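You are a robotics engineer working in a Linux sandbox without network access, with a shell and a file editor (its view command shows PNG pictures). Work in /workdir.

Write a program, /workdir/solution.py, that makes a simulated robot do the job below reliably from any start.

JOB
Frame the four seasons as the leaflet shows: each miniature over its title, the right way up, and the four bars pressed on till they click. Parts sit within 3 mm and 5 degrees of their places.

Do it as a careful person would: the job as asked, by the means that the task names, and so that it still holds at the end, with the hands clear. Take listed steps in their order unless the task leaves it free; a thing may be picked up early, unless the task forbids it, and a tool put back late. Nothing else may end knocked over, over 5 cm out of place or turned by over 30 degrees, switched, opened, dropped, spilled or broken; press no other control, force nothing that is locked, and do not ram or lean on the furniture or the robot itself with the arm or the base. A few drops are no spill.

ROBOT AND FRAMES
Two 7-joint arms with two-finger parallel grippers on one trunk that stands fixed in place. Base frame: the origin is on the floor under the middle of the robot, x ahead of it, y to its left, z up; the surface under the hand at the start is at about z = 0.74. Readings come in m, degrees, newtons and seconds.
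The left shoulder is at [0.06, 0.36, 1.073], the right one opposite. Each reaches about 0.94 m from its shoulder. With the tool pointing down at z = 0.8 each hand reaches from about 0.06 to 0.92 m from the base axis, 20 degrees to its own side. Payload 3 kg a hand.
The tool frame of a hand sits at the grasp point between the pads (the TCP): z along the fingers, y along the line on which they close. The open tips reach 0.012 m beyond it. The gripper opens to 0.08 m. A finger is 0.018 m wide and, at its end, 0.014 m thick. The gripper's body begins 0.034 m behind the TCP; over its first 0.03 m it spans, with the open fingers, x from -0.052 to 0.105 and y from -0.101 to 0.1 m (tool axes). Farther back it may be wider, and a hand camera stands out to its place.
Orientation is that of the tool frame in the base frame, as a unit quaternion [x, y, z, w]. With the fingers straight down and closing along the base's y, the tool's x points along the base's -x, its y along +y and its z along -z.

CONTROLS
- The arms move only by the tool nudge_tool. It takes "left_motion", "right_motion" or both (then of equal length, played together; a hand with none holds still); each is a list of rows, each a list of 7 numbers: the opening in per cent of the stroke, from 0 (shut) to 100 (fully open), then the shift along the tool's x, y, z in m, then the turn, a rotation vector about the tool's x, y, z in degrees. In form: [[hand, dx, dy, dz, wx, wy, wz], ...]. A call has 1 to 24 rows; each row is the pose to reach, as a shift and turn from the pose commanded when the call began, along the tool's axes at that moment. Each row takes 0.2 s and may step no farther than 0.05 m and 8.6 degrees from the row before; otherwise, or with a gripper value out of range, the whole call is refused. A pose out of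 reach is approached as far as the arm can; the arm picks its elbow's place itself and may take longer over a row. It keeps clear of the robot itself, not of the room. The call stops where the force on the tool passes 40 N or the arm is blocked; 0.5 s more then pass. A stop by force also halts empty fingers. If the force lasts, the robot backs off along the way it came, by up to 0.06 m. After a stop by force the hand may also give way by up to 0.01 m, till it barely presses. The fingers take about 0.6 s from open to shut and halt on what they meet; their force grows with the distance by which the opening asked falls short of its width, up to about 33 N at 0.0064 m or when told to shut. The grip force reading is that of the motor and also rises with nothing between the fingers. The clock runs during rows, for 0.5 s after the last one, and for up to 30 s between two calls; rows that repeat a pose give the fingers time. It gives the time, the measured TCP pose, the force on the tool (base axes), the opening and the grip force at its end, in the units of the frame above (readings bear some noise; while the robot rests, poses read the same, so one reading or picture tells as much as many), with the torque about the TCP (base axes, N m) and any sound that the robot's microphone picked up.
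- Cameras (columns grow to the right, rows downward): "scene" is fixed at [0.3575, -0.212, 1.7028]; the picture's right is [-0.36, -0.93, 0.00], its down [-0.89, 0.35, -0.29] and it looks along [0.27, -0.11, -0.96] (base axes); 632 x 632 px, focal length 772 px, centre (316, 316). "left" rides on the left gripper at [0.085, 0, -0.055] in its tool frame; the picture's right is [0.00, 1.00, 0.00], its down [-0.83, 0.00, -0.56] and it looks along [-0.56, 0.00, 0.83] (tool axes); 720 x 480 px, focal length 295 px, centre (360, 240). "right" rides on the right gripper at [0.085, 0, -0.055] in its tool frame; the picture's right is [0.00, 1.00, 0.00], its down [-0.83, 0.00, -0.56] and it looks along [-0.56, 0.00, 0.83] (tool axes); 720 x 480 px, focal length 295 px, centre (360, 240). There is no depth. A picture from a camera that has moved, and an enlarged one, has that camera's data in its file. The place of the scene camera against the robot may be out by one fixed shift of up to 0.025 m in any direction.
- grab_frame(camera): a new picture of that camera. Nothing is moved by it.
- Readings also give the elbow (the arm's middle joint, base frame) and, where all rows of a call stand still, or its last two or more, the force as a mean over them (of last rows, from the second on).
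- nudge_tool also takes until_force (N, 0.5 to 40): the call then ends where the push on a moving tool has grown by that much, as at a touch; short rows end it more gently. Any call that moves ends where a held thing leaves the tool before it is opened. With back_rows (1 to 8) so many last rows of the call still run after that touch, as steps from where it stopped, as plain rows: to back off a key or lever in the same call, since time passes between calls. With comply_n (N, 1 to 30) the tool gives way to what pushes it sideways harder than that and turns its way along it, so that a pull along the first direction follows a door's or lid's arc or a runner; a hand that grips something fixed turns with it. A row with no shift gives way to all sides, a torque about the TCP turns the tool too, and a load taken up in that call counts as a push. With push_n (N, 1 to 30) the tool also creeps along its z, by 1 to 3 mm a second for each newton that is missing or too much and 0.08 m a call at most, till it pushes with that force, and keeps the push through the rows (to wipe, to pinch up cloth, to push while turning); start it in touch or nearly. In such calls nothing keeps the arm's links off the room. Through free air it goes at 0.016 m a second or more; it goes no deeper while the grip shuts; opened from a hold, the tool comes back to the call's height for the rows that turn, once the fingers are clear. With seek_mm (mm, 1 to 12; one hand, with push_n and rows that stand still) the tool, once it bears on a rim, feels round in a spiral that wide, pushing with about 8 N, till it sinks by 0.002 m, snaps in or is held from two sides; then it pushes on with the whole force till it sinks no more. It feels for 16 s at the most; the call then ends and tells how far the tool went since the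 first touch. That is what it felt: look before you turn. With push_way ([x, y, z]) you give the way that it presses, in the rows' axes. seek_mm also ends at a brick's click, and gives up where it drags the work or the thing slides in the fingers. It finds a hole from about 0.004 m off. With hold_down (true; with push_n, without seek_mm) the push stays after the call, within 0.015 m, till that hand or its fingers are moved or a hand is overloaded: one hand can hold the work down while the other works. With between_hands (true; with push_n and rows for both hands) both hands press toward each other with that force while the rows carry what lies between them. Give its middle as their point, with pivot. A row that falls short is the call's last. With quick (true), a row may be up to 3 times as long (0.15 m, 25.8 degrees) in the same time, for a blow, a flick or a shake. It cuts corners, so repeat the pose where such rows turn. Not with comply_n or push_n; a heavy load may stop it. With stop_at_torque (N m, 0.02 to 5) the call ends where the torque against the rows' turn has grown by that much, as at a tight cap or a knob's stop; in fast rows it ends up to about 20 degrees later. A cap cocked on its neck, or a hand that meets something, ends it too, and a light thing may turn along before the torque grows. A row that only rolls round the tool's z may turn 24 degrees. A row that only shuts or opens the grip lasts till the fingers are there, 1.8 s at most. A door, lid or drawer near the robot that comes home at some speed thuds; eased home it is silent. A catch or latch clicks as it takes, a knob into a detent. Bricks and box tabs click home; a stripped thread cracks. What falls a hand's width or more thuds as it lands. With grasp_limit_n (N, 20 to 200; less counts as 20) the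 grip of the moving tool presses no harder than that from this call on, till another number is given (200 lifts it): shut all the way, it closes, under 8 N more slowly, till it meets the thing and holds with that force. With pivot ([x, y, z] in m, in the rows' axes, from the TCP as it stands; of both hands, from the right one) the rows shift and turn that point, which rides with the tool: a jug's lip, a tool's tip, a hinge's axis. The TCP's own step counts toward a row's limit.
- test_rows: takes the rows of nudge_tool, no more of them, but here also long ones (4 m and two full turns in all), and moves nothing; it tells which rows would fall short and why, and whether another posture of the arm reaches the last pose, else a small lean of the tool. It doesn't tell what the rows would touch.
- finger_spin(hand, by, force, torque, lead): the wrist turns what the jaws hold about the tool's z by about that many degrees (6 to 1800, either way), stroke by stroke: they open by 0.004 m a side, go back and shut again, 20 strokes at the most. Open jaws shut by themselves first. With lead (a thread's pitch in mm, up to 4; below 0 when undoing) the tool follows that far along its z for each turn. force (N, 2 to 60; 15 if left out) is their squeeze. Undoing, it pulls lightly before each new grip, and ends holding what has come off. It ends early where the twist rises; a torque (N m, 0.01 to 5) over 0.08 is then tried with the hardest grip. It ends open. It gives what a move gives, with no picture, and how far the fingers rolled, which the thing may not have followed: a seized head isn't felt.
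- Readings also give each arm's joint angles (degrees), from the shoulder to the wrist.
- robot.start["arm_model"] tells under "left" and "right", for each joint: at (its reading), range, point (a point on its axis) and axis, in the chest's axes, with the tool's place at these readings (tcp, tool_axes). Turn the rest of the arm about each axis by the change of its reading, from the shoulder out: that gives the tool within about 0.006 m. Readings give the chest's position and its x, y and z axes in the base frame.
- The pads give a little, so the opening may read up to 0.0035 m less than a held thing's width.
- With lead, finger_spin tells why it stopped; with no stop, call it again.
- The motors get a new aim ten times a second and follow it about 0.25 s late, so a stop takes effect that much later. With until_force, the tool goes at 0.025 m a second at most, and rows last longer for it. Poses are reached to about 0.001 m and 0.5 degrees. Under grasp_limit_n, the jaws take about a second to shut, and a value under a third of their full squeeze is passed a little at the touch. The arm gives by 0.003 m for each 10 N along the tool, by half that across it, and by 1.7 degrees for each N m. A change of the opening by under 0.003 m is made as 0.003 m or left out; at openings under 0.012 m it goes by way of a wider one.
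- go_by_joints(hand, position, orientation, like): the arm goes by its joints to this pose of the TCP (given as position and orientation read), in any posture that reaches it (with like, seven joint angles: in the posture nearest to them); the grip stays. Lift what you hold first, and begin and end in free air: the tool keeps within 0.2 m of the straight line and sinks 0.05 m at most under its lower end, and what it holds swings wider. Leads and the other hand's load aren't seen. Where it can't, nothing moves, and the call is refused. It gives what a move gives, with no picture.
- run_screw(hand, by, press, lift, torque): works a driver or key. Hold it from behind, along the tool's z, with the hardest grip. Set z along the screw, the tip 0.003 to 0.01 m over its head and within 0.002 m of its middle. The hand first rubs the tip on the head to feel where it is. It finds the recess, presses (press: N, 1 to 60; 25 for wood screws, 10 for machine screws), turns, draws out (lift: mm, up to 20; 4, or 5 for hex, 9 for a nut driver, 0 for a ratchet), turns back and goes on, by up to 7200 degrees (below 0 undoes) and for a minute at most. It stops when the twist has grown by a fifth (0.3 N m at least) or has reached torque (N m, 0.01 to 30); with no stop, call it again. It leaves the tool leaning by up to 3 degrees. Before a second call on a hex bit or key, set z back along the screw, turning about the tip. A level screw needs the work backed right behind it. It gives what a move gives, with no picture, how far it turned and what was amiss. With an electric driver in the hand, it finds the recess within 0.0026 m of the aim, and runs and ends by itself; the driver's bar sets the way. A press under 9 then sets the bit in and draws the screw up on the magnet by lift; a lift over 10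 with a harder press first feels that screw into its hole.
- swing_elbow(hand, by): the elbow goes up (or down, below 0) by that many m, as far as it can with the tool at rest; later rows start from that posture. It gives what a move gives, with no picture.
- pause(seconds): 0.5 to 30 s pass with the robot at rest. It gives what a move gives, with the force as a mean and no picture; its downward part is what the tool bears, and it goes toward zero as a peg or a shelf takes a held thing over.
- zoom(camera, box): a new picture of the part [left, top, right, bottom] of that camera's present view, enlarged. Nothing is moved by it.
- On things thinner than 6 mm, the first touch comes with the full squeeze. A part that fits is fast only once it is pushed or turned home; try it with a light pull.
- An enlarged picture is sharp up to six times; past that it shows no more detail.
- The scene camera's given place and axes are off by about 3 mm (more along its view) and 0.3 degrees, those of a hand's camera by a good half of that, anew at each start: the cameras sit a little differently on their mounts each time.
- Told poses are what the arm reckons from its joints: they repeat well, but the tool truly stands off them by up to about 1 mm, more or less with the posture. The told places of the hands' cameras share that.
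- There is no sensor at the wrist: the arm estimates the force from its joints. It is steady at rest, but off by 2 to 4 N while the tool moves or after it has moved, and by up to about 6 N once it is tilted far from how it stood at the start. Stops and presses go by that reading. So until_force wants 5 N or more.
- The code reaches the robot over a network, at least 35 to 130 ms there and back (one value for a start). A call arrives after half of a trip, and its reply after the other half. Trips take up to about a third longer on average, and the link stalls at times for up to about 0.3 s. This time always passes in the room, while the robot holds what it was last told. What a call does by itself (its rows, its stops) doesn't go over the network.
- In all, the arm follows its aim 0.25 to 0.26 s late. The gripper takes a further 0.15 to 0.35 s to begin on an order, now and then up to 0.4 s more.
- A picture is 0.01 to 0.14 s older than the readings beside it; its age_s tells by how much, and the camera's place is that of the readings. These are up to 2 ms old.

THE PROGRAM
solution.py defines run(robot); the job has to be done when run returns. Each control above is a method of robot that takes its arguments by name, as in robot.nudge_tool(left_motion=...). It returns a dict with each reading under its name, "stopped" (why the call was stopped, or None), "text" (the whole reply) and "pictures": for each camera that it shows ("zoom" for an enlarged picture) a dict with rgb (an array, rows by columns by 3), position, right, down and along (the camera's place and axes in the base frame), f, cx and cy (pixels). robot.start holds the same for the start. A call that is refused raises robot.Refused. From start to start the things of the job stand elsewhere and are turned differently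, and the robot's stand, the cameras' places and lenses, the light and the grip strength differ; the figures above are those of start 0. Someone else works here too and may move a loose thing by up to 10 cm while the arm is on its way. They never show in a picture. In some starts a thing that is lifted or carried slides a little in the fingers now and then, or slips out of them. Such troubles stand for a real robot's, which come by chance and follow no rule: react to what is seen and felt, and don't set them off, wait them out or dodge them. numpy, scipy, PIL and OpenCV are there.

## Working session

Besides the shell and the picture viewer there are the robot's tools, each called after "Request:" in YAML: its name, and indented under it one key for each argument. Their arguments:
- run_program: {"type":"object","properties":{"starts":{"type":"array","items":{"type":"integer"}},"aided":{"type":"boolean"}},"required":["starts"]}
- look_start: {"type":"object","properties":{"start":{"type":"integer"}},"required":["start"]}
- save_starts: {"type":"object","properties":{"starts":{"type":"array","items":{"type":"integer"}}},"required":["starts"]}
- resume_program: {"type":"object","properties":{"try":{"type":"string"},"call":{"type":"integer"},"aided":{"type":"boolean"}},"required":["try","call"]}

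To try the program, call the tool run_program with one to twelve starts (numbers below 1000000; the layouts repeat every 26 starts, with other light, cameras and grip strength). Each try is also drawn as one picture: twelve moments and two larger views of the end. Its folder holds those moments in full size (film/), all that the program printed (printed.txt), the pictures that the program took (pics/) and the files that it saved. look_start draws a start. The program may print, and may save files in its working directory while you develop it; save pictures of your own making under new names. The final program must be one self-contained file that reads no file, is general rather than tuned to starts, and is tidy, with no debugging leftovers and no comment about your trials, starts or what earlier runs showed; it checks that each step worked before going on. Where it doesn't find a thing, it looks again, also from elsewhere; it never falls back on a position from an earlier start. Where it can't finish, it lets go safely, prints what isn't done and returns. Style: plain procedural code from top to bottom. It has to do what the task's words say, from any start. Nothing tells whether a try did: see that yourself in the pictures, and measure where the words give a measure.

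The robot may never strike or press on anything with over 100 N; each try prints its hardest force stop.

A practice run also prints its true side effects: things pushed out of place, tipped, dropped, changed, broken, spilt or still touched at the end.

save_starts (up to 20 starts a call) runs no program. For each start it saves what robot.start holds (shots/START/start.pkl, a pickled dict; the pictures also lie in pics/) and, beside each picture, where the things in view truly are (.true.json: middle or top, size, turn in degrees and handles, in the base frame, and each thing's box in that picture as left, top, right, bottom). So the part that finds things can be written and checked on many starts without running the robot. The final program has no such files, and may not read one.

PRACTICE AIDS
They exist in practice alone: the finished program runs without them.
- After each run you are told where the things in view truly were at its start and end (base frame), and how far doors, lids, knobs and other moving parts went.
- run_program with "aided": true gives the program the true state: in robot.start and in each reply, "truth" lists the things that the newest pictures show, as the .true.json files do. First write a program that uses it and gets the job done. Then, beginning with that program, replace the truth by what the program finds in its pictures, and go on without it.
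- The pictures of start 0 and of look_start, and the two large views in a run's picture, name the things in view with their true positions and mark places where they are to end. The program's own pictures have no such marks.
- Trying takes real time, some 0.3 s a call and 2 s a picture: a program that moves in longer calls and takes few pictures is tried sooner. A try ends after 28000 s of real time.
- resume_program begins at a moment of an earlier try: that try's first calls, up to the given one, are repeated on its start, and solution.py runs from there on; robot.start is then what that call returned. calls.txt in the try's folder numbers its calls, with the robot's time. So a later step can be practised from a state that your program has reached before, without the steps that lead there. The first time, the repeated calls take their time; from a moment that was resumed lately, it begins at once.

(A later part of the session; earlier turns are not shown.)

```bash
cd /workdir; ls; ls dev dev/src; cat dev/build.sh dev/resume.sh dev/sum.sh; wc -l dev/src/*; cat dev/x1.py
```

```text
__pycache__
dev
pics
runs
shots
solution.py
start0
dev:
a.png
b.png
base.py
build.sh
geo.pkl
geo.py
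hand.py
kin.py
last_debug.py
lay.py
m0.png
m1.png
m2.png
mont.py
o2.py
ortho.py
ov.py
resume.sh
show.py
sim.py
src
src_v020
src_v021
sum.sh
t1.py
t10.py
t11.py
t12.py
t13.py
t14.py
t15.py
t2.py
t3.py
t4.py
t5.py
t6.py
t7.py
t8.py
t9.py
tex.py
x1.py

dev/src:
dbg.py
p1.py
p2.py
p3.py
p4.py
#!/bin/sh
cd /workdir/dev/src
if [ "$1" = final ]; then cat p1.py p2.py p3.py p4.py > ../../solution.py; else cat p1.py p2.py p3.py p4.py dbg.py > ../../solution.py; fi
python -m py_compile ../../solution.py && wc -l ../../solution.py
#!/bin/sh
# usage: resume.sh FOLDER CALL [extra-file]
cd /workdir; dev/build.sh >/dev/null
if [ -n "$3" ]; then cat $3 >> solution.py; echo "_RESUME = ('$1', $2, _extra)" >> solution.py; else echo "_RESUME = ('$1', $2, None)" >> solution.py; fi
#!/bin/sh
# usage: sum.sh FOLDER [pattern]
grep -E "${2:-next_move|LOW|PRESS|SEATED|Looking|heard: [^s]|left the tool|Trace|Error}" /workdir/runs/$1/log.txt | sed 's/ (right hand): the force on the tool changed by as much as//; s/  */ /g' | cut -c1-${3:-150}
  139 dev/src/dbg.py
  177 dev/src/p1.py
  405 dev/src/p2.py
  527 dev/src/p3.py
  367 dev/src/p4.py
 1615 total

def _extra(world, *a):
    rng = np.random.default_rng(1)
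    _pick = pick
    def pick2(world, part, grasp):
        _pick(world, part, grasp)
        if not part.propped and left[0] and not _DROP and abs(grasp.pose[2, 2]) > .999 and rng.random() < .7:
            left[0] -= 1; _DROP.append(rng.uniform(.3, .9))
    left = [9]; globals()['pick'] = pick2
    work(world)
```

```bash
cd /workdir; cat dev/src/p1.py dev/src/p2.py
```

```text
"""Frames the four seasons with the right hand and its camera.

The parts are found in an overview picture and measured close up by fitting their edges.
A part that the upright hand cannot take is first moved to a free spot with a leaning grip.
Poses are 4 x 4 matrices; a part's origin is the middle of its underside. Units: m, degrees, N.
"""
import contextlib
import functools
import itertools
from types import SimpleNamespace as Record

import cv2
import numpy as np
from scipy.spatial import cKDTree
from scipy.spatial.transform import Rotation

# ---------------------------------------------------------------- the kit

SEASONS = ("summer", "spring", "winter", "autumn")
SIZE = {season: np.array([0.068, 0.048, 0.016]) for season in SEASONS}
SIZE["long bar"] = np.array([0.224, 0.018, 0.024])
SIZE["short bar"] = np.array([0.157, 0.018, 0.024])
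BOARD = np.array([0.224, 0.194, 0.014])
MAT = np.array([0.1868, 0.1568, 0.019])
WINDOW = np.array([0.0693, 0.0493])
PEGS = [(i * x, j * y) for x, y in ((0.070, 0.088), (0.103, 0.048)) for i in (-1, 1) for j in (-1, 1)]
PEG_TOP = 0.024
CHAMFER = 0.002
STRIPE_WIDTH, STRIPE_INSET = 0.004, 0.001
LEAFLET_LEAN, LEAFLET_LIP = 30.0, 0.005

# Kind and place on the board (x, y, turn), in the order of the leaflet's steps.
SEATS = (("summer", 0.043, 0.039, 0), ("spring", -0.043, 0.039, 0),
         ("winter", 0.043, -0.033, 0), ("autumn", -0.043, -0.033, 0),
         ("long bar", 0, 0.088, 0), ("long bar", 0, -0.088, 0),
         ("short bar", -0.103, 0, 90), ("short bar", 0.103, 0, 90))

# Colours of sky, ground, crown and bush; then those of the other surfaces.
PAINT = {"spring": ((132, 125, 132), (103, 120, 63), (145, 100, 110), (125, 94, 103)),
         "summer": ((100, 130, 142), (62, 90, 33), (64, 100, 55), (45, 76, 62)),
         "autumn": ((92, 95, 120), (131, 96, 43), (140, 84, 38), (85, 42, 54)),
         "winter": ((74, 92, 122), (150, 150, 150), (72, 89, 118), (70, 86, 114))}
TRUNK_RGB, TABLE_RGB, WOOD_RGB = (160, 155, 140), (58, 68, 78), (125, 98, 62)
MAT_RGB, TITLE_RGB = (155, 148, 130), (110, 105, 92)

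# ---------------------------------------------------------------- the robot

SHOULDER = np.array([0.06, -0.36, 1.073])
UPPER_ARM, FOREARM, FOREARM_KINK = 0.3266, 0.3928, 12.1
REACH = (0.27, 0.708)
LEAST_BEND, EASY_BEND = -15, 10
ELBOW_SIZE = (0.111, 0.055)
YAW_RANGE = (-95, 195)
LENS = np.array([[0, -0.82679, -0.56251, 0.085], [1, 0, 0, 0], [0, -0.56251, 0.82679, -0.055], [0, 0, 0, 1]])
CLEAR_SIGHT = np.array([-0.375, 0, 0.927])
STROKE = 0.08
TIP = 0.012
APPROACH = 0.04
DOWN = np.diag([-1.0, 1.0, -1.0, 1.0])
HAND_BOXES = (((-0.022, -0.102, -0.110), (0.022, 0.102, -0.040)),   # body
              ((-0.022, -0.096, -0.040), (0.022, 0.096, -0.034)),   # its rounded front
              ((-0.055, -0.020, -0.085), (0.030, 0.020, -0.043)),   # box at its back
              ((0.078, -0.016, -0.084), (0.112, 0.016, -0.048)),    # camera
              ((-0.048, -0.048, -0.290), (0.048, 0.048, -0.110)))   # wrist

# ---------------------------------------------------------------- the work place

TABLE_HEIGHT = 0.74
AREA = (0.24, 1.02, -0.70, 0.20)
CLUTTER_HEIGHT = 0.056
LEFT_REST = (0.40, 0.35, 1.08, 0, 0, 0)
OVERVIEWS = ((0.62, -0.24, 1.24, 0, 15, 0), (0.52, -0.20, 1.24, 0, 15, 0),
             (0.66, -0.30, 1.20, 0, 8, 0), (0.62, -0.12, 1.22, 20, 12, 0))
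OVERVIEW_BOX = (105, 0, 615, 340)
TURNING_SPOTS = ((0.54, -0.22), (0.64, -0.26))
CALIBRATION_VIEWS = ((-75, 15), (0, 15), (0, -15), (80, 20), (100, -10), (175, 20))


class Trouble(Exception):
    """A step did not go as planned; the table has to be looked at anew."""


# ---------------------------------------------------------------- poses and boxes

def shift(x=0.0, y=0.0, z=0.0):
    pose = np.eye(4)
    pose[:3, 3] = x, y, z
    return pose


def twist(vector):
    """The pose with the given shift (first three) and rotation vector in degrees (last three)."""
    pose = shift(*vector[:3])
    pose[:3, :3] = Rotation.from_rotvec(vector[3:], degrees=True).as_matrix()
    return pose


def untwist(pose):
    return np.r_[pose[:3, 3], Rotation.from_matrix(pose[:3, :3]).as_rotvec(degrees=True)]


def turn(x=0.0, y=0.0, z=0.0):
    return twist([0, 0, 0, x, y, z])


def lying(x, y, z, yaw):
    return twist([x, y, z, 0, 0, yaw])


def between(first, second):
    """The second pose as seen from the first."""
    return np.linalg.inv(first) @ second


def placed(pose, points):
    return np.asarray(points) @ pose[:3, :3].T + pose[:3, 3]


def local(pose, points):
    return (np.asarray(points) - pose[:3, 3]) @ pose[:3, :3]


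def yaw_of(pose):
    return np.degrees(np.arctan2(pose[1, 0], pose[0, 0]))


def unit(vector):
    return vector / np.linalg.norm(vector)


def angle_between(first, second):
    return np.degrees(np.arccos(np.clip(unit(first) @ unit(second), -1, 1)))


def wrapped(angle, low=-180.0):
    return (angle - low) % 360 + low


def block(pose, size):
    """The box (pose, low corner, high corner) of a thing that stands on its origin."""
    return pose, np.array(size) * (-0.5, -0.5, 0), np.array(size) * (0.5, 0.5, 1)


def corners(box):
    return placed(box[0], list(itertools.product(*zip(box[1], box[2]))))


def hand_boxes(pose, opening):
    """Pads, fingers and the rest of the hand as boxes."""
    boxes = []
    for side in (-1, 1):
        for half, near, far, back, front in ((0.009, 0, 0.014, -0.005, TIP),
                                             (0.011, 0.006, 0.021, -0.015, -0.005),
                                             (0.012, 0.010, 0.027, -0.034, -0.015)):
            low, high = sorted(side * (opening / 2 + np.array([near, far])))
            boxes.append(((-half, low, back), (half, high, front)))
    return [(pose, np.array(low), np.array(high)) for low, high in boxes + list(HAND_BOXES)]


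def hidden(eye, points, boxes, margin=0.0):
    """Tells for each point whether one of the boxes lies between it and the eye."""
    blocked = np.zeros(len(points), bool)
    for pose, low, high in boxes:
        start = local(pose, eye)
        ray = local(pose, points) - start + 1e-9
        one, other = (low - margin - start) / ray, (high + margin - start) / ray
        enter, leave = np.minimum(one, other).max(1), np.maximum(one, other).min(1)
        blocked |= (enter < leave) & (enter > 0) & (enter < 1)
    return blocked


def gap_to(box, points):
    """How far the points lie outside the box (below 0: inside)."""
    inside = local(box[0], points)
    return np.maximum(box[1] - inside, inside - box[2]).max(-1)


# ---------------------------------------------------------------- pictures

def make_view(picture, screen):
    """A picture with its camera's told pose, its colour gradients and the boxes that screen it."""
    told = shift(*picture["position"])
    axes = np.column_stack([picture[name] for name in ("right", "down", "along")])
    told[:3, :3] = Rotation.from_matrix(axes).as_matrix()
    rgb = np.asarray(picture["rgb"], np.float32)
    smooth = cv2.GaussianBlur(rgb, (0, 0), 0.7)
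    slopes = [cv2.Sobel(smooth, cv2.CV_32F, dx, 1 - dx, scale=1 / 8) for dx in (1, 0)]
    return Record(rgb=rgb, slopes=slopes, told=told, f=picture["f"], screen=screen,
                  centre=np.array([picture["cx"], picture["cy"]]))


def project(view, camera, points):
    seen = local(camera, points)
    return view.centre + view.f * seen[..., :2] / np.maximum(seen[..., 2:], 1e-4)


def in_picture(view, pixels, margin=0.0):
    size = np.array(view.rgb.shape[1::-1])
    return ((pixels > margin) & (pixels < size - margin)).all(-1)


def sample(image, pixels):
    pixels = np.clip(pixels - 0.5, -10, 10000).astype(np.float32)
    return cv2.remap(image, pixels, None, cv2.INTER_CUBIC, borderMode=cv2.BORDER_REPLICATE)


def tones(rgb):
    """Brightness, warmth and greenness as logarithms: exposure and colour cast only add to them."""
    red, green, blue = np.moveaxis(np.log(np.maximum(np.asarray(rgb, np.float32), 0) + 8), -1, 0)
    return np.stack([(red + green + blue) / 3, red - blue, 1.5 * green - 0.75 * (red + blue)], -1)


def plan_view(view, camera, area, height, cell):
    """The picture laid out on a level plane: columns along x, rows along y."""
    xs, ys = np.arange(area[0], area[1], cell), np.arange(area[2], area[3], cell)
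    points = np.stack([*np.meshgrid(xs, ys), np.full((len(ys), len(xs)), height)], -1)
    pixels = project(view, camera, points)
    seen = in_picture(view, pixels)
    seen[seen] = ~hidden(camera[:3, 3], points[seen], view.screen, 0.002)
    blur = 0.4 * cell * view.f / max(camera[2, 3] - height, 0.05)
    rgb = sample(cv2.GaussianBlur(view.rgb, (0, 0), blur), pixels)
    if seen.any():
        rgb[~seen] = np.median(rgb[seen], axis=0)
    return Record(rgb=rgb, tones=tones(rgb), seen=seen, points=points, cell=cell)


# ---------------------------------------------------------------- finding things roughly

def canvas(size, rim, cell):
    """Coordinates, four to a cell, over a rectangle and a rim round it."""
    counts = np.round((np.array(size[:2]) + 2 * rim) / cell).astype(int) * 4
    return np.meshgrid(*[(np.arange(n) - (n - 1) / 2) * cell / 4 for n in counts])


def shrunk(rgb):
    small = cv2.resize(rgb, None, fx=0.25, fy=0.25, interpolation=cv2.INTER_AREA)
    return tones(cv2.GaussianBlur(small, (0, 0), 0.6))


def miniature_pattern(season, cell):
    """The painting: birches left, a bush right, ground below; with some table round it."""
    x, y = canvas(SIZE[season], 0.005, cell)
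    sky, ground, crown, bush = PAINT[season]
    rgb = np.full((*x.shape, 3), sky, np.float32)
    rgb[y < -0.011] = ground
    rgb[np.hypot((x - 0.019) / 0.011, (y + 0.005) / 0.008) < 1] = bush
    rgb[np.hypot((x + 0.0105) / 0.020, (y - 0.0065) / 0.0155) < 1] = crown
    for trunk in (-0.016, -0.0105, -0.005):
        rgb[(abs(x - trunk) < 0.0006) & (abs(y - 0.001) < 0.015)] = TRUNK_RGB
    rgb[(abs(x) > SIZE[season][0] / 2) | (abs(y) > SIZE[season][1] / 2)] = TABLE_RGB
    return shrunk(rgb)


def board_pattern(cell, filled):
    """The board with its mat and titles, and with the parts of the filled seats."""
    x, y = canvas(BOARD, 0.006, cell)
    rgb = np.full((*x.shape, 3), TABLE_RGB, np.float32)
    rgb[(abs(x) < BOARD[0] / 2) & (abs(y) < BOARD[1] / 2)] = WOOD_RGB
    rgb[(abs(x) < MAT[0] / 2) & (abs(y) < MAT[1] / 2)] = MAT_RGB
    for seat, (kind, left, up, yaw) in enumerate(SEATS):
        half = SIZE[kind][1::-1] / 2 if yaw else SIZE[kind][:2] / 2
        inside = (abs(x - left) < half[0]) & (abs(y - up) < half[1])
        if kind in SEASONS:
            rgb[inside] = np.mean(PAINT[kind], axis=0) if seat in filled else WOOD_RGB
            rgb[(abs(x - left) < 0.026) & (abs(y - up + 0.0325) < 0.0045)] = TITLE_RGB
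        elif seat in filled:
            rgb[inside] = np.array(WOOD_RGB) * 0.55
    return shrunk(rgb)


def best_matches(plan, patterns, step, allowed):
    """For each pattern: the score, middle and turn of its best match where the middle is allowed."""
    rows, columns = plan.seen.shape
    side = int(np.hypot(rows, columns))
    best = {name: (-1.0, plan.points[0, 0], 0.0) for name in patterns}
    for yaw in np.arange(0, 180, step):
        warp = cv2.getRotationMatrix2D(((columns - 1) / 2, (rows - 1) / 2), yaw, 1)
        warp[:, 2] += (side - columns) / 2, (side - rows) / 2
        image = cv2.warpAffine(plan.tones, warp, (side, side), borderMode=cv2.BORDER_REPLICATE)
        mask = cv2.warpAffine(allowed.astype(np.uint8), warp, (side, side), flags=cv2.INTER_NEAREST)
        for (name, pattern), flip in itertools.product(patterns.items(), (0, 180)):
            height, width = pattern.shape[:2]
            left, top, wide, high = cv2.boundingRect(mask)
            left, top = max(left - width // 2, 0), max(top - height // 2, 0)
            part = image[top:top + high + height - 1, left:left + wide + width - 1]
            if part.shape[0] < height or part.shape[1] < width:
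                continue
            scores = cv2.matchTemplate(part, np.rot90(pattern, flip // 90).copy(), cv2.TM_CCOEFF_NORMED)
            scores *= mask[top + height // 2:, left + width // 2:][:len(scores), :scores.shape[1]]
            _, score, _, (column, row) = cv2.minMaxLoc(scores)
            if score > best[name][0]:
                middle = (left + column + (width - 1) / 2, top + row + (height - 1) / 2, 1)
                offset = cv2.invertAffineTransform(warp) @ middle * plan.cell
                best[name] = score, plan.points[0, 0] + (*offset, 0), yaw + flip
    return best


def find_stripes(plan, allowed):
    """Thin, straight gold lines on a dark ground, as (middle, turn, length)."""
    light = cv2.GaussianBlur(np.log(plan.rgb[..., :2].mean(-1).clip(0) + 8), (0, 0), 0.7)
    disc = cv2.getStructuringElement(cv2.MORPH_ELLIPSE, (int(0.013 / plan.cell) | 1,) * 2)
    ridge = cv2.morphologyEx(light, cv2.MORPH_TOPHAT, disc)
    warmth = cv2.GaussianBlur(plan.tones[..., 1], (0, 0), 1) - np.median(plan.tones[..., 1])
    gold = (ridge > 0.25) & (warmth > 0.15) & allowed & plan.seen
    stripes = []
    lines = cv2.HoughLinesP(gold.astype(np.uint8), 1, np.pi / 360, int(0.06 / plan.cell),
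                            minLineLength=0.10 / plan.cell, maxLineGap=0.003 / plan.cell)
    points, weights = plan.points[gold], ridge[gold]
    for line in [] if lines is None else lines[:, 0]:
        ends = plan.points[line[1], line[0]], plan.points[line[3], line[2]]
        middle, along = np.mean(ends, axis=0), (ends[1] - ends[0]) / np.linalg.norm(ends[1] - ends[0])
        for _ in range(3):
            near = np.flatnonzero(abs(np.cross(points - middle, along)[:, 2]) < 0.0025)
            near = near[np.argsort((points[near] - middle) @ along)]
            steps = (points[near] - middle) @ along
            runs = np.r_[0, np.cumsum(np.diff(steps) > 0.0045)]
            near = near[runs == runs[abs(steps).argmin()]]
            middle = np.average(points[near], axis=0, weights=weights[near])
            along = np.linalg.svd(points[near] - middle, full_matrices=False)[2][0]
        steps = (points[near] - middle) @ along
        middle = middle + along * (steps.min() + steps.max()) / 2
        if all(np.linalg.norm(middle - other[0]) > 0.008 for other in stripes):
            stripes.append((middle, np.degrees(np.arctan2(along[1], along[0])), np.ptp(steps)))
    return stripes


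def find_limits(plan, board):
    """The wall's y, the x of the leaflet's foot and of the table's front, and what is bare table."""
    warmth = cv2.GaussianBlur(plan.tones[..., 1], (0, 0), 1)
    on_board = local(board, plan.points)
    middle_strip = (abs(on_board[..., 0]) < 0.005) & (abs(on_board[..., 1]) < 0.06) & plan.seen
    table = np.quantile(warmth[plan.seen], 0.25)
    bare = (warmth < table + 0.4 * (np.median(warmth[middle_strip]) - table)) & plan.seen
    _, labels, stats, _ = cv2.connectedComponentsWithStats(bare.astype(np.uint8))
    bare = labels == 1 + stats[1:, cv2.CC_STAT_AREA].argmax()
    x, y = plan.points[..., 0], plan.points[..., 1]
    wall = np.median(np.where(bare, y, np.inf).min(0)[bare.sum(0) > 0.2 / plan.cell])
    across = (y[:, 0] > wall + 0.18) & (y[:, 0] < wall + 0.50)
    foot = np.quantile(np.where(bare, x, -np.inf).max(1)[across], 0.7) - LEAFLET_LIP
    front = np.median(np.where(bare, x, np.inf).min(1)[across])
    return wall, foot, front, bare


# ---------------------------------------------------------------- measuring things exactly

# When an edge is sought, by the sine of the angle under which the side below it is seen.
ALWAYS, SIDE_HIDDEN, SIDE_GLIMPSED, SIDE_SHOWN = (-1, 1), (-1, 0.01), (0.01, 0.5), (0.12, 1)

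# How the colour changes outward across an edge.
ANY_CHANGE, LESS_BLUE, LESS_WARM, LESS_GOLD = (0, 0, 0), (0, 0, -1), (-0.7, 0, 0.7), (-0.7, -0.7, 0)

# How far a pose may be off its guess: shifts, then turns.
LYING_FLAT = (0.01, 0.01, 0.0005, 0.2, 0.2, 5)
PROPPED_MINIATURE = (0.02, 0.02, 0.02, 15, 15, 10)
PROPPED_BAR = (0.01, 0.005, 0.002, 0.3, 1.5, 3)
TRIANGULATED = (0.005, 0.0005, 0.0005, 0.3, 0.3, 0.3)
HELD_SQUARE = (0.005, 0.002, 0.004, 0.5, 4, 0.5)
IN_SEAT = (0.0006, 0.0006, 0.00001, 0.01, 0.01, 0.5)


def rectangle(pose, size, when, change, spacing=0.005, inward=False):
    """Edge marks round a rectangle, one a row: point, way along, way out, when seen, colour change."""
    marks = []
    for axis, side in itertools.product((0, 1), (-1, 1)):
        along, out = np.eye(3)[axis], np.eye(3)[1 - axis] * side
        count = max(int(size[axis] / spacing), 4 if size[axis] > 0.01 else 1)
        for step in ((np.arange(count) + 0.5) / count - 0.5) * (size[axis] - 0.003):
            point = along * step + out * size[1 - axis] / 2
            marks.append([*placed(pose, point), *pose[:3, :3] @ along,
                          *pose[:3, :3] @ (-out if inward else out), *when, *change])
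    return np.array(marks)


def top_marks(pose, kind, spacing=0.005):
    """The rim of a miniature's painting, or the sides of a bar's stripe."""
    length, width, height = SIZE[kind]
    if kind in SEASONS:
        return rectangle(pose @ shift(z=height), (length - 0.0002, width - 0.0002), ALWAYS, ANY_CHANGE, spacing)
    return rectangle(pose @ shift(z=height), (length, STRIPE_WIDTH), ALWAYS, LESS_GOLD, spacing)[:-2]


def part_marks(kind):
    size = SIZE[kind]
    if kind in SEASONS:
        sides = rectangle(shift(z=CHAMFER), size, SIDE_SHOWN, ANY_CHANGE)
        return np.vstack([top_marks(shift(), kind, 0.003), sides])
    sides = rectangle(shift(z=size[2]), size - 0.0003, SIDE_HIDDEN, ANY_CHANGE)
    return np.vstack([top_marks(shift(), kind), sides[sides[:, 3] != 0]])


def moved_marks(pose, marks):
    return np.hstack([placed(pose, marks[:, :3]), marks[:, 3:6] @ pose[:3, :3].T,
                      marks[:, 6:9] @ pose[:3, :3].T, marks[:, 9:]])


def seat_on_board(seat):
    _, x, y, yaw = SEATS[seat]
    return lying(x, y, BOARD[2], yaw)


def board_marks(filled):
    """The edges of the board, and those of the parts that lie in its seats at the given poses."""
    marks = [rectangle(shift(z=MAT[2]), MAT, ALWAYS, LESS_BLUE),
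             rectangle(shift(z=BOARD[2] - 0.0002), BOARD, SIDE_HIDDEN, LESS_WARM),
             rectangle(shift(z=BOARD[2] - 0.0002), BOARD - 0.0007, SIDE_GLIMPSED, LESS_GOLD)]
    for seat, (kind, x, y, _) in enumerate(SEATS):
        if seat in filled:
            marks.append(top_marks(filled[seat], kind))
        elif kind in SEASONS:
            marks.append(rectangle(shift(x, y, MAT[2]), WINDOW, SIDE_HIDDEN, LESS_BLUE, inward=True))
    return np.vstack(marks)


def find_edges(view, marks, pose, boxes, reach):
    """Searches across each visible mark for its edge; gives marks, edge pixels, normals, strengths."""
    camera = view.camera
    eye, points = camera[:3, 3], placed(pose, marks[:, :3])
    along, out = marks[:, 3:6] @ pose[:3, :3].T, marks[:, 6:9] @ pose[:3, :3].T
    facing = ((eye - points) * out).sum(1) / np.linalg.norm(eye - points, axis=1)
    due = (facing > marks[:, 9]) & (facing < marks[:, 10]) & in_picture(view, project(view, camera, points), 4)
    due &= ~hidden(eye, points, view.screen, 0.0015) & ~hidden(eye, points, boxes, 0.001)
    marks, points, along, out = marks[due], points[due], along[due], out[due]
    if not len(marks):
        return marks, np.zeros((0, 2)), np.zeros((0, 2)), np.zeros(0)
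    pixels = project(view, camera, points)
    tangent = project(view, camera, points + 0.001 * along) - pixels
    normal = tangent[:, ::-1] * (1, -1) / np.linalg.norm(tangent, axis=1, keepdims=True)
    normal *= np.sign(((project(view, camera, points + 0.001 * out) - pixels) * normal).sum(1))[:, None]
    radius = np.maximum(reach * view.f / np.linalg.norm(eye - points, axis=1), 2.0)
    steps = np.linspace(-1, 1, 49)
    probes = pixels[:, None] + (radius[:, None] * steps)[..., None] * normal[:, None]
    change = np.mean([sample(view.slopes[axis], probes + k * tangent[:, None]) * normal[:, axis, None, None]
                      for k in (-1.2, -0.6, 0, 0.6, 1.2) for axis in (0, 1)], axis=0) * 2
    strength = np.where(marks[:, 11:].any(1)[:, None], (change * marks[:, None, 11:]).sum(-1),
                        np.linalg.norm(change, axis=-1))
    peaks = (strength[:, 1:-1] >= strength[:, :-2]) & (strength[:, 1:-1] > strength[:, 2:])
    best = (np.where(peaks, strength[:, 1:-1], 0) * (1 - 0.6 * steps[1:-1] ** 2)).argmax(1)
    rows = np.arange(len(marks))
    before, at, after = (strength[rows, best + k] for k in range(3))
    offset = np.clip(0.5 * (after - before) / np.maximum(2 * at - before - after, 1e-6), -0.5, 0.5)
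    found = pixels + (radius * (steps[best + 1] + offset * (steps[1] - steps[0])))[:, None] * normal
    return marks, found, normal, np.where(peaks[rows, best], at, 0)


def misses(view, camera, pose, edges):
    """By how many pixels each mark misses its edge."""
    marks, found, normal, _ = edges
    return ((project(view, camera, placed(pose, marks[:, :3])) - found) * normal).sum(1)


def adjust(errors, values, spread, trust, tolerance):
    """Robust least squares; the values are expected to be near 0, within their spread."""
    for _ in range(5):
        now = errors(values)
        slopes = np.column_stack([(errors(values + step) - now) * 25 for step in np.diag(spread / 25)])
        weighted = slopes.T * trust / (1 + (now / tolerance) ** 2) ** 2
        values = values - spread * np.linalg.solve(weighted @ slopes + np.eye(len(values)),
                                                   weighted @ now + values / spread)
    return values


def trust_in(edges):
    return np.clip(edges[3] / 4 - 0.25, 0, 1)


def settle(view, marks, guess, spread, boxes, reach):
    """Moves the guessed pose onto the edges; gives the pose and the share of marks that agree."""
    values, spread = np.zeros(6), np.array(spread, float)
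    pixel = np.linalg.norm(view.camera[:3, 3] - guess[:3, 3]) / view.f
    for radius in [reach, reach] + [r for r in (0.004, 0.002, 0.001) if r < reach] + [0.0007]:
        edges = find_edges(view, marks, guess @ twist(values), boxes, radius)
        if len(edges[0]) < 15:
            return guess, 0.0
        values = adjust(lambda v: misses(view, view.camera, guess @ twist(v), edges), values, spread,
                        trust_in(edges), max(radius / pixel, 1.2))
    pose = guess @ twist(values)
    edges = find_edges(view, marks, pose, boxes, 0.0015)
    if len(edges[0]) < 15:
        return guess, 0.0
    agree = (abs(misses(view, view.camera, pose, edges)) < max(0.0004 / pixel, 0.8)) & (edges[3] > 2)
    lengthwise = abs(edges[0][:, 3:6] @ marks[0, 3:6]) > 0.7
    return pose, np.mean([agree[group].mean() for group in (lengthwise, ~lengthwise) if group.sum() > 3])


def fit(view, marks, guess, spread, boxes, reach):
    """The best pose from searches of growing width round the guess, with its quality."""
    results = []
    for width in (0.001, 0.002, 0.004, 0.008, 0.016):
        if width <= reach and all(quality < 0.93 for _, quality in results):
            results.append(settle(view, marks, guess, spread, boxes, width))
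    return max(results, key=lambda result: result[1])


def stripe_slide(view, kind, pose, boxes):
    """How far the bar lies along itself from the pose, by its stripe's ends; None if none is seen."""
    length, _, height = SIZE[kind]
    steps, across = np.arange(-150, 151) * 0.0001, np.arange(-12, 13) * 0.0005
    slides, weights = [], []
    for side in (-1, 1):
        x, y = np.meshgrid(side * (length / 2 - STRIPE_INSET + steps), across)
        points = placed(pose, np.stack([x, y, np.full_like(x, height)], -1))
        pixels = project(view, view.camera, points)
        colour = tones(sample(view.rgb, pixels))
        yellow = 0.75 * colour[..., 1] + colour[..., 2] / 3
        stripe = yellow[abs(across) < 0.0013].mean(0) - yellow[abs(across) > 0.0033].mean(0)
        drop = np.convolve(stripe, np.repeat([-1, 1], 30) / 30, "valid")
        end = drop.argmax() + 30
        seen = in_picture(view, pixels[12, end], 3)
        seen &= not hidden(view.camera[:3, 3], points[12, [end]], view.screen + boxes, 0.002).any()
        if seen and drop.max() > 0.3 * max(stripe[:end].mean(), 0.3) and 0 < drop.argmax() < len(drop) - 1:
            slides.append(side * steps[end])
            weights.append(np.sum((pixels[12, end + 5] - pixels[12, end - 5]) ** 2))
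    return np.average(slides, weights=weights) if slides else None


def fit_bar(view, kind, frame, offset, spread, boxes, reach, needs_end=True):
    """Finds a bar near frame @ offset by its sides and its stripe; gives the moved frame and the quality."""
    marks = moved_marks(offset, part_marks(kind))
    for width in (reach, 0.001):
        frame, quality = fit(view, marks, frame, spread, boxes, width)
        slide = stripe_slide(view, kind, frame @ offset, boxes)
        if slide is None:
            return frame, 0.0 if needs_end else quality
        frame = frame @ offset @ shift(slide) @ np.linalg.inv(offset)
    return frame, quality


def face_picture(view, rgb, pose, rim=0.0):
    """The painting of a miniature at this pose as seen straight on, a millimetre to a cell."""
    size = SIZE[SEASONS[0]]
    x, y = (grid[1::4, 1::4] + 0.001 / 8 for grid in canvas(size, rim - 0.001, 0.001))
    points = placed(pose, np.stack([x, y, np.full_like(x, size[2])], -1))
    return tones(sample(rgb, project(view, view.camera, points)))


def softened(view, pose):
    """The picture, blurred to about a millimetre at the pose."""
    return cv2.GaussianBlur(view.rgb, (0, 0), 0.0005 * view.f / np.linalg.norm((view.camera - pose)[:3, 3]))


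def detail(face):
    """The pattern of a face without its shading, scaled to unit contrast."""
    pattern = cv2.GaussianBlur(face, (0, 0), 0.7) - cv2.GaussianBlur(face, (0, 0), 5)
    return pattern / (pattern.std() + 1e-6)


def best_slide(view, rgb, wanted, pose, rim):
    """The shift along its face, up to the rim, at which the pose best shows the wanted detail; with its score."""
    around = detail(face_picture(view, rgb, pose, rim))
    _, score, _, place = cv2.minMaxLoc(cv2.matchTemplate(around, wanted, cv2.TM_CCOEFF_NORMED))
    return score, shift(*(np.array(place) * 0.001 - rim))


def fit_face(view, face, frame, offset, spread, starts=((0,) * 6,)):
    """Finds a known painting near frame @ offset; gives the moved frame and the likeness."""
    rgb, wanted, candidates = softened(view, frame @ offset), detail(face), []
    for start in starts:
        score, slide = best_slide(view, rgb, wanted, frame @ twist(start) @ offset, 0.016)
        candidates.append((score, untwist(twist(start) @ offset @ slide @ np.linalg.inv(offset))))

    def errors(values):
        return (detail(face_picture(view, rgb, frame @ twist(values) @ offset)) - wanted).ravel()

    results = []
    for _, values in sorted(candidates, key=lambda candidate: -candidate[0])[:3]:
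        for _ in range(3):
            values = adjust(errors, values, np.array(spread), 0.1, 3.0)
        results.append((frame @ twist(values), 1 - np.mean(errors(values) ** 2) / 2))
    return max(results, key=lambda result: result[1])


def seek_face(view, face, point):
    """Finds a known painting within 0.03 m of the point, however it is turned or tilted."""
    rgb, wanted, candidates = softened(view, shift(*point)), detail(face), []
    leans = [shift()] + [turn(22 * np.cos(way), 22 * np.sin(way)) for way in np.radians(range(0, 360, 45))]
    for yaw, lean in itertools.product(range(0, 360, 12), leans):
        pose = lying(*point, yaw) @ lean
        score, slide = best_slide(view, rgb, wanted, pose, 0.03)
        candidates.append((score, pose @ slide))
    return max((fit_face(view, face, pose, np.eye(4), PROPPED_MINIATURE)
                for _, pose in sorted(candidates, key=lambda candidate: -candidate[0])[:4]),
               key=lambda result: result[1])
```

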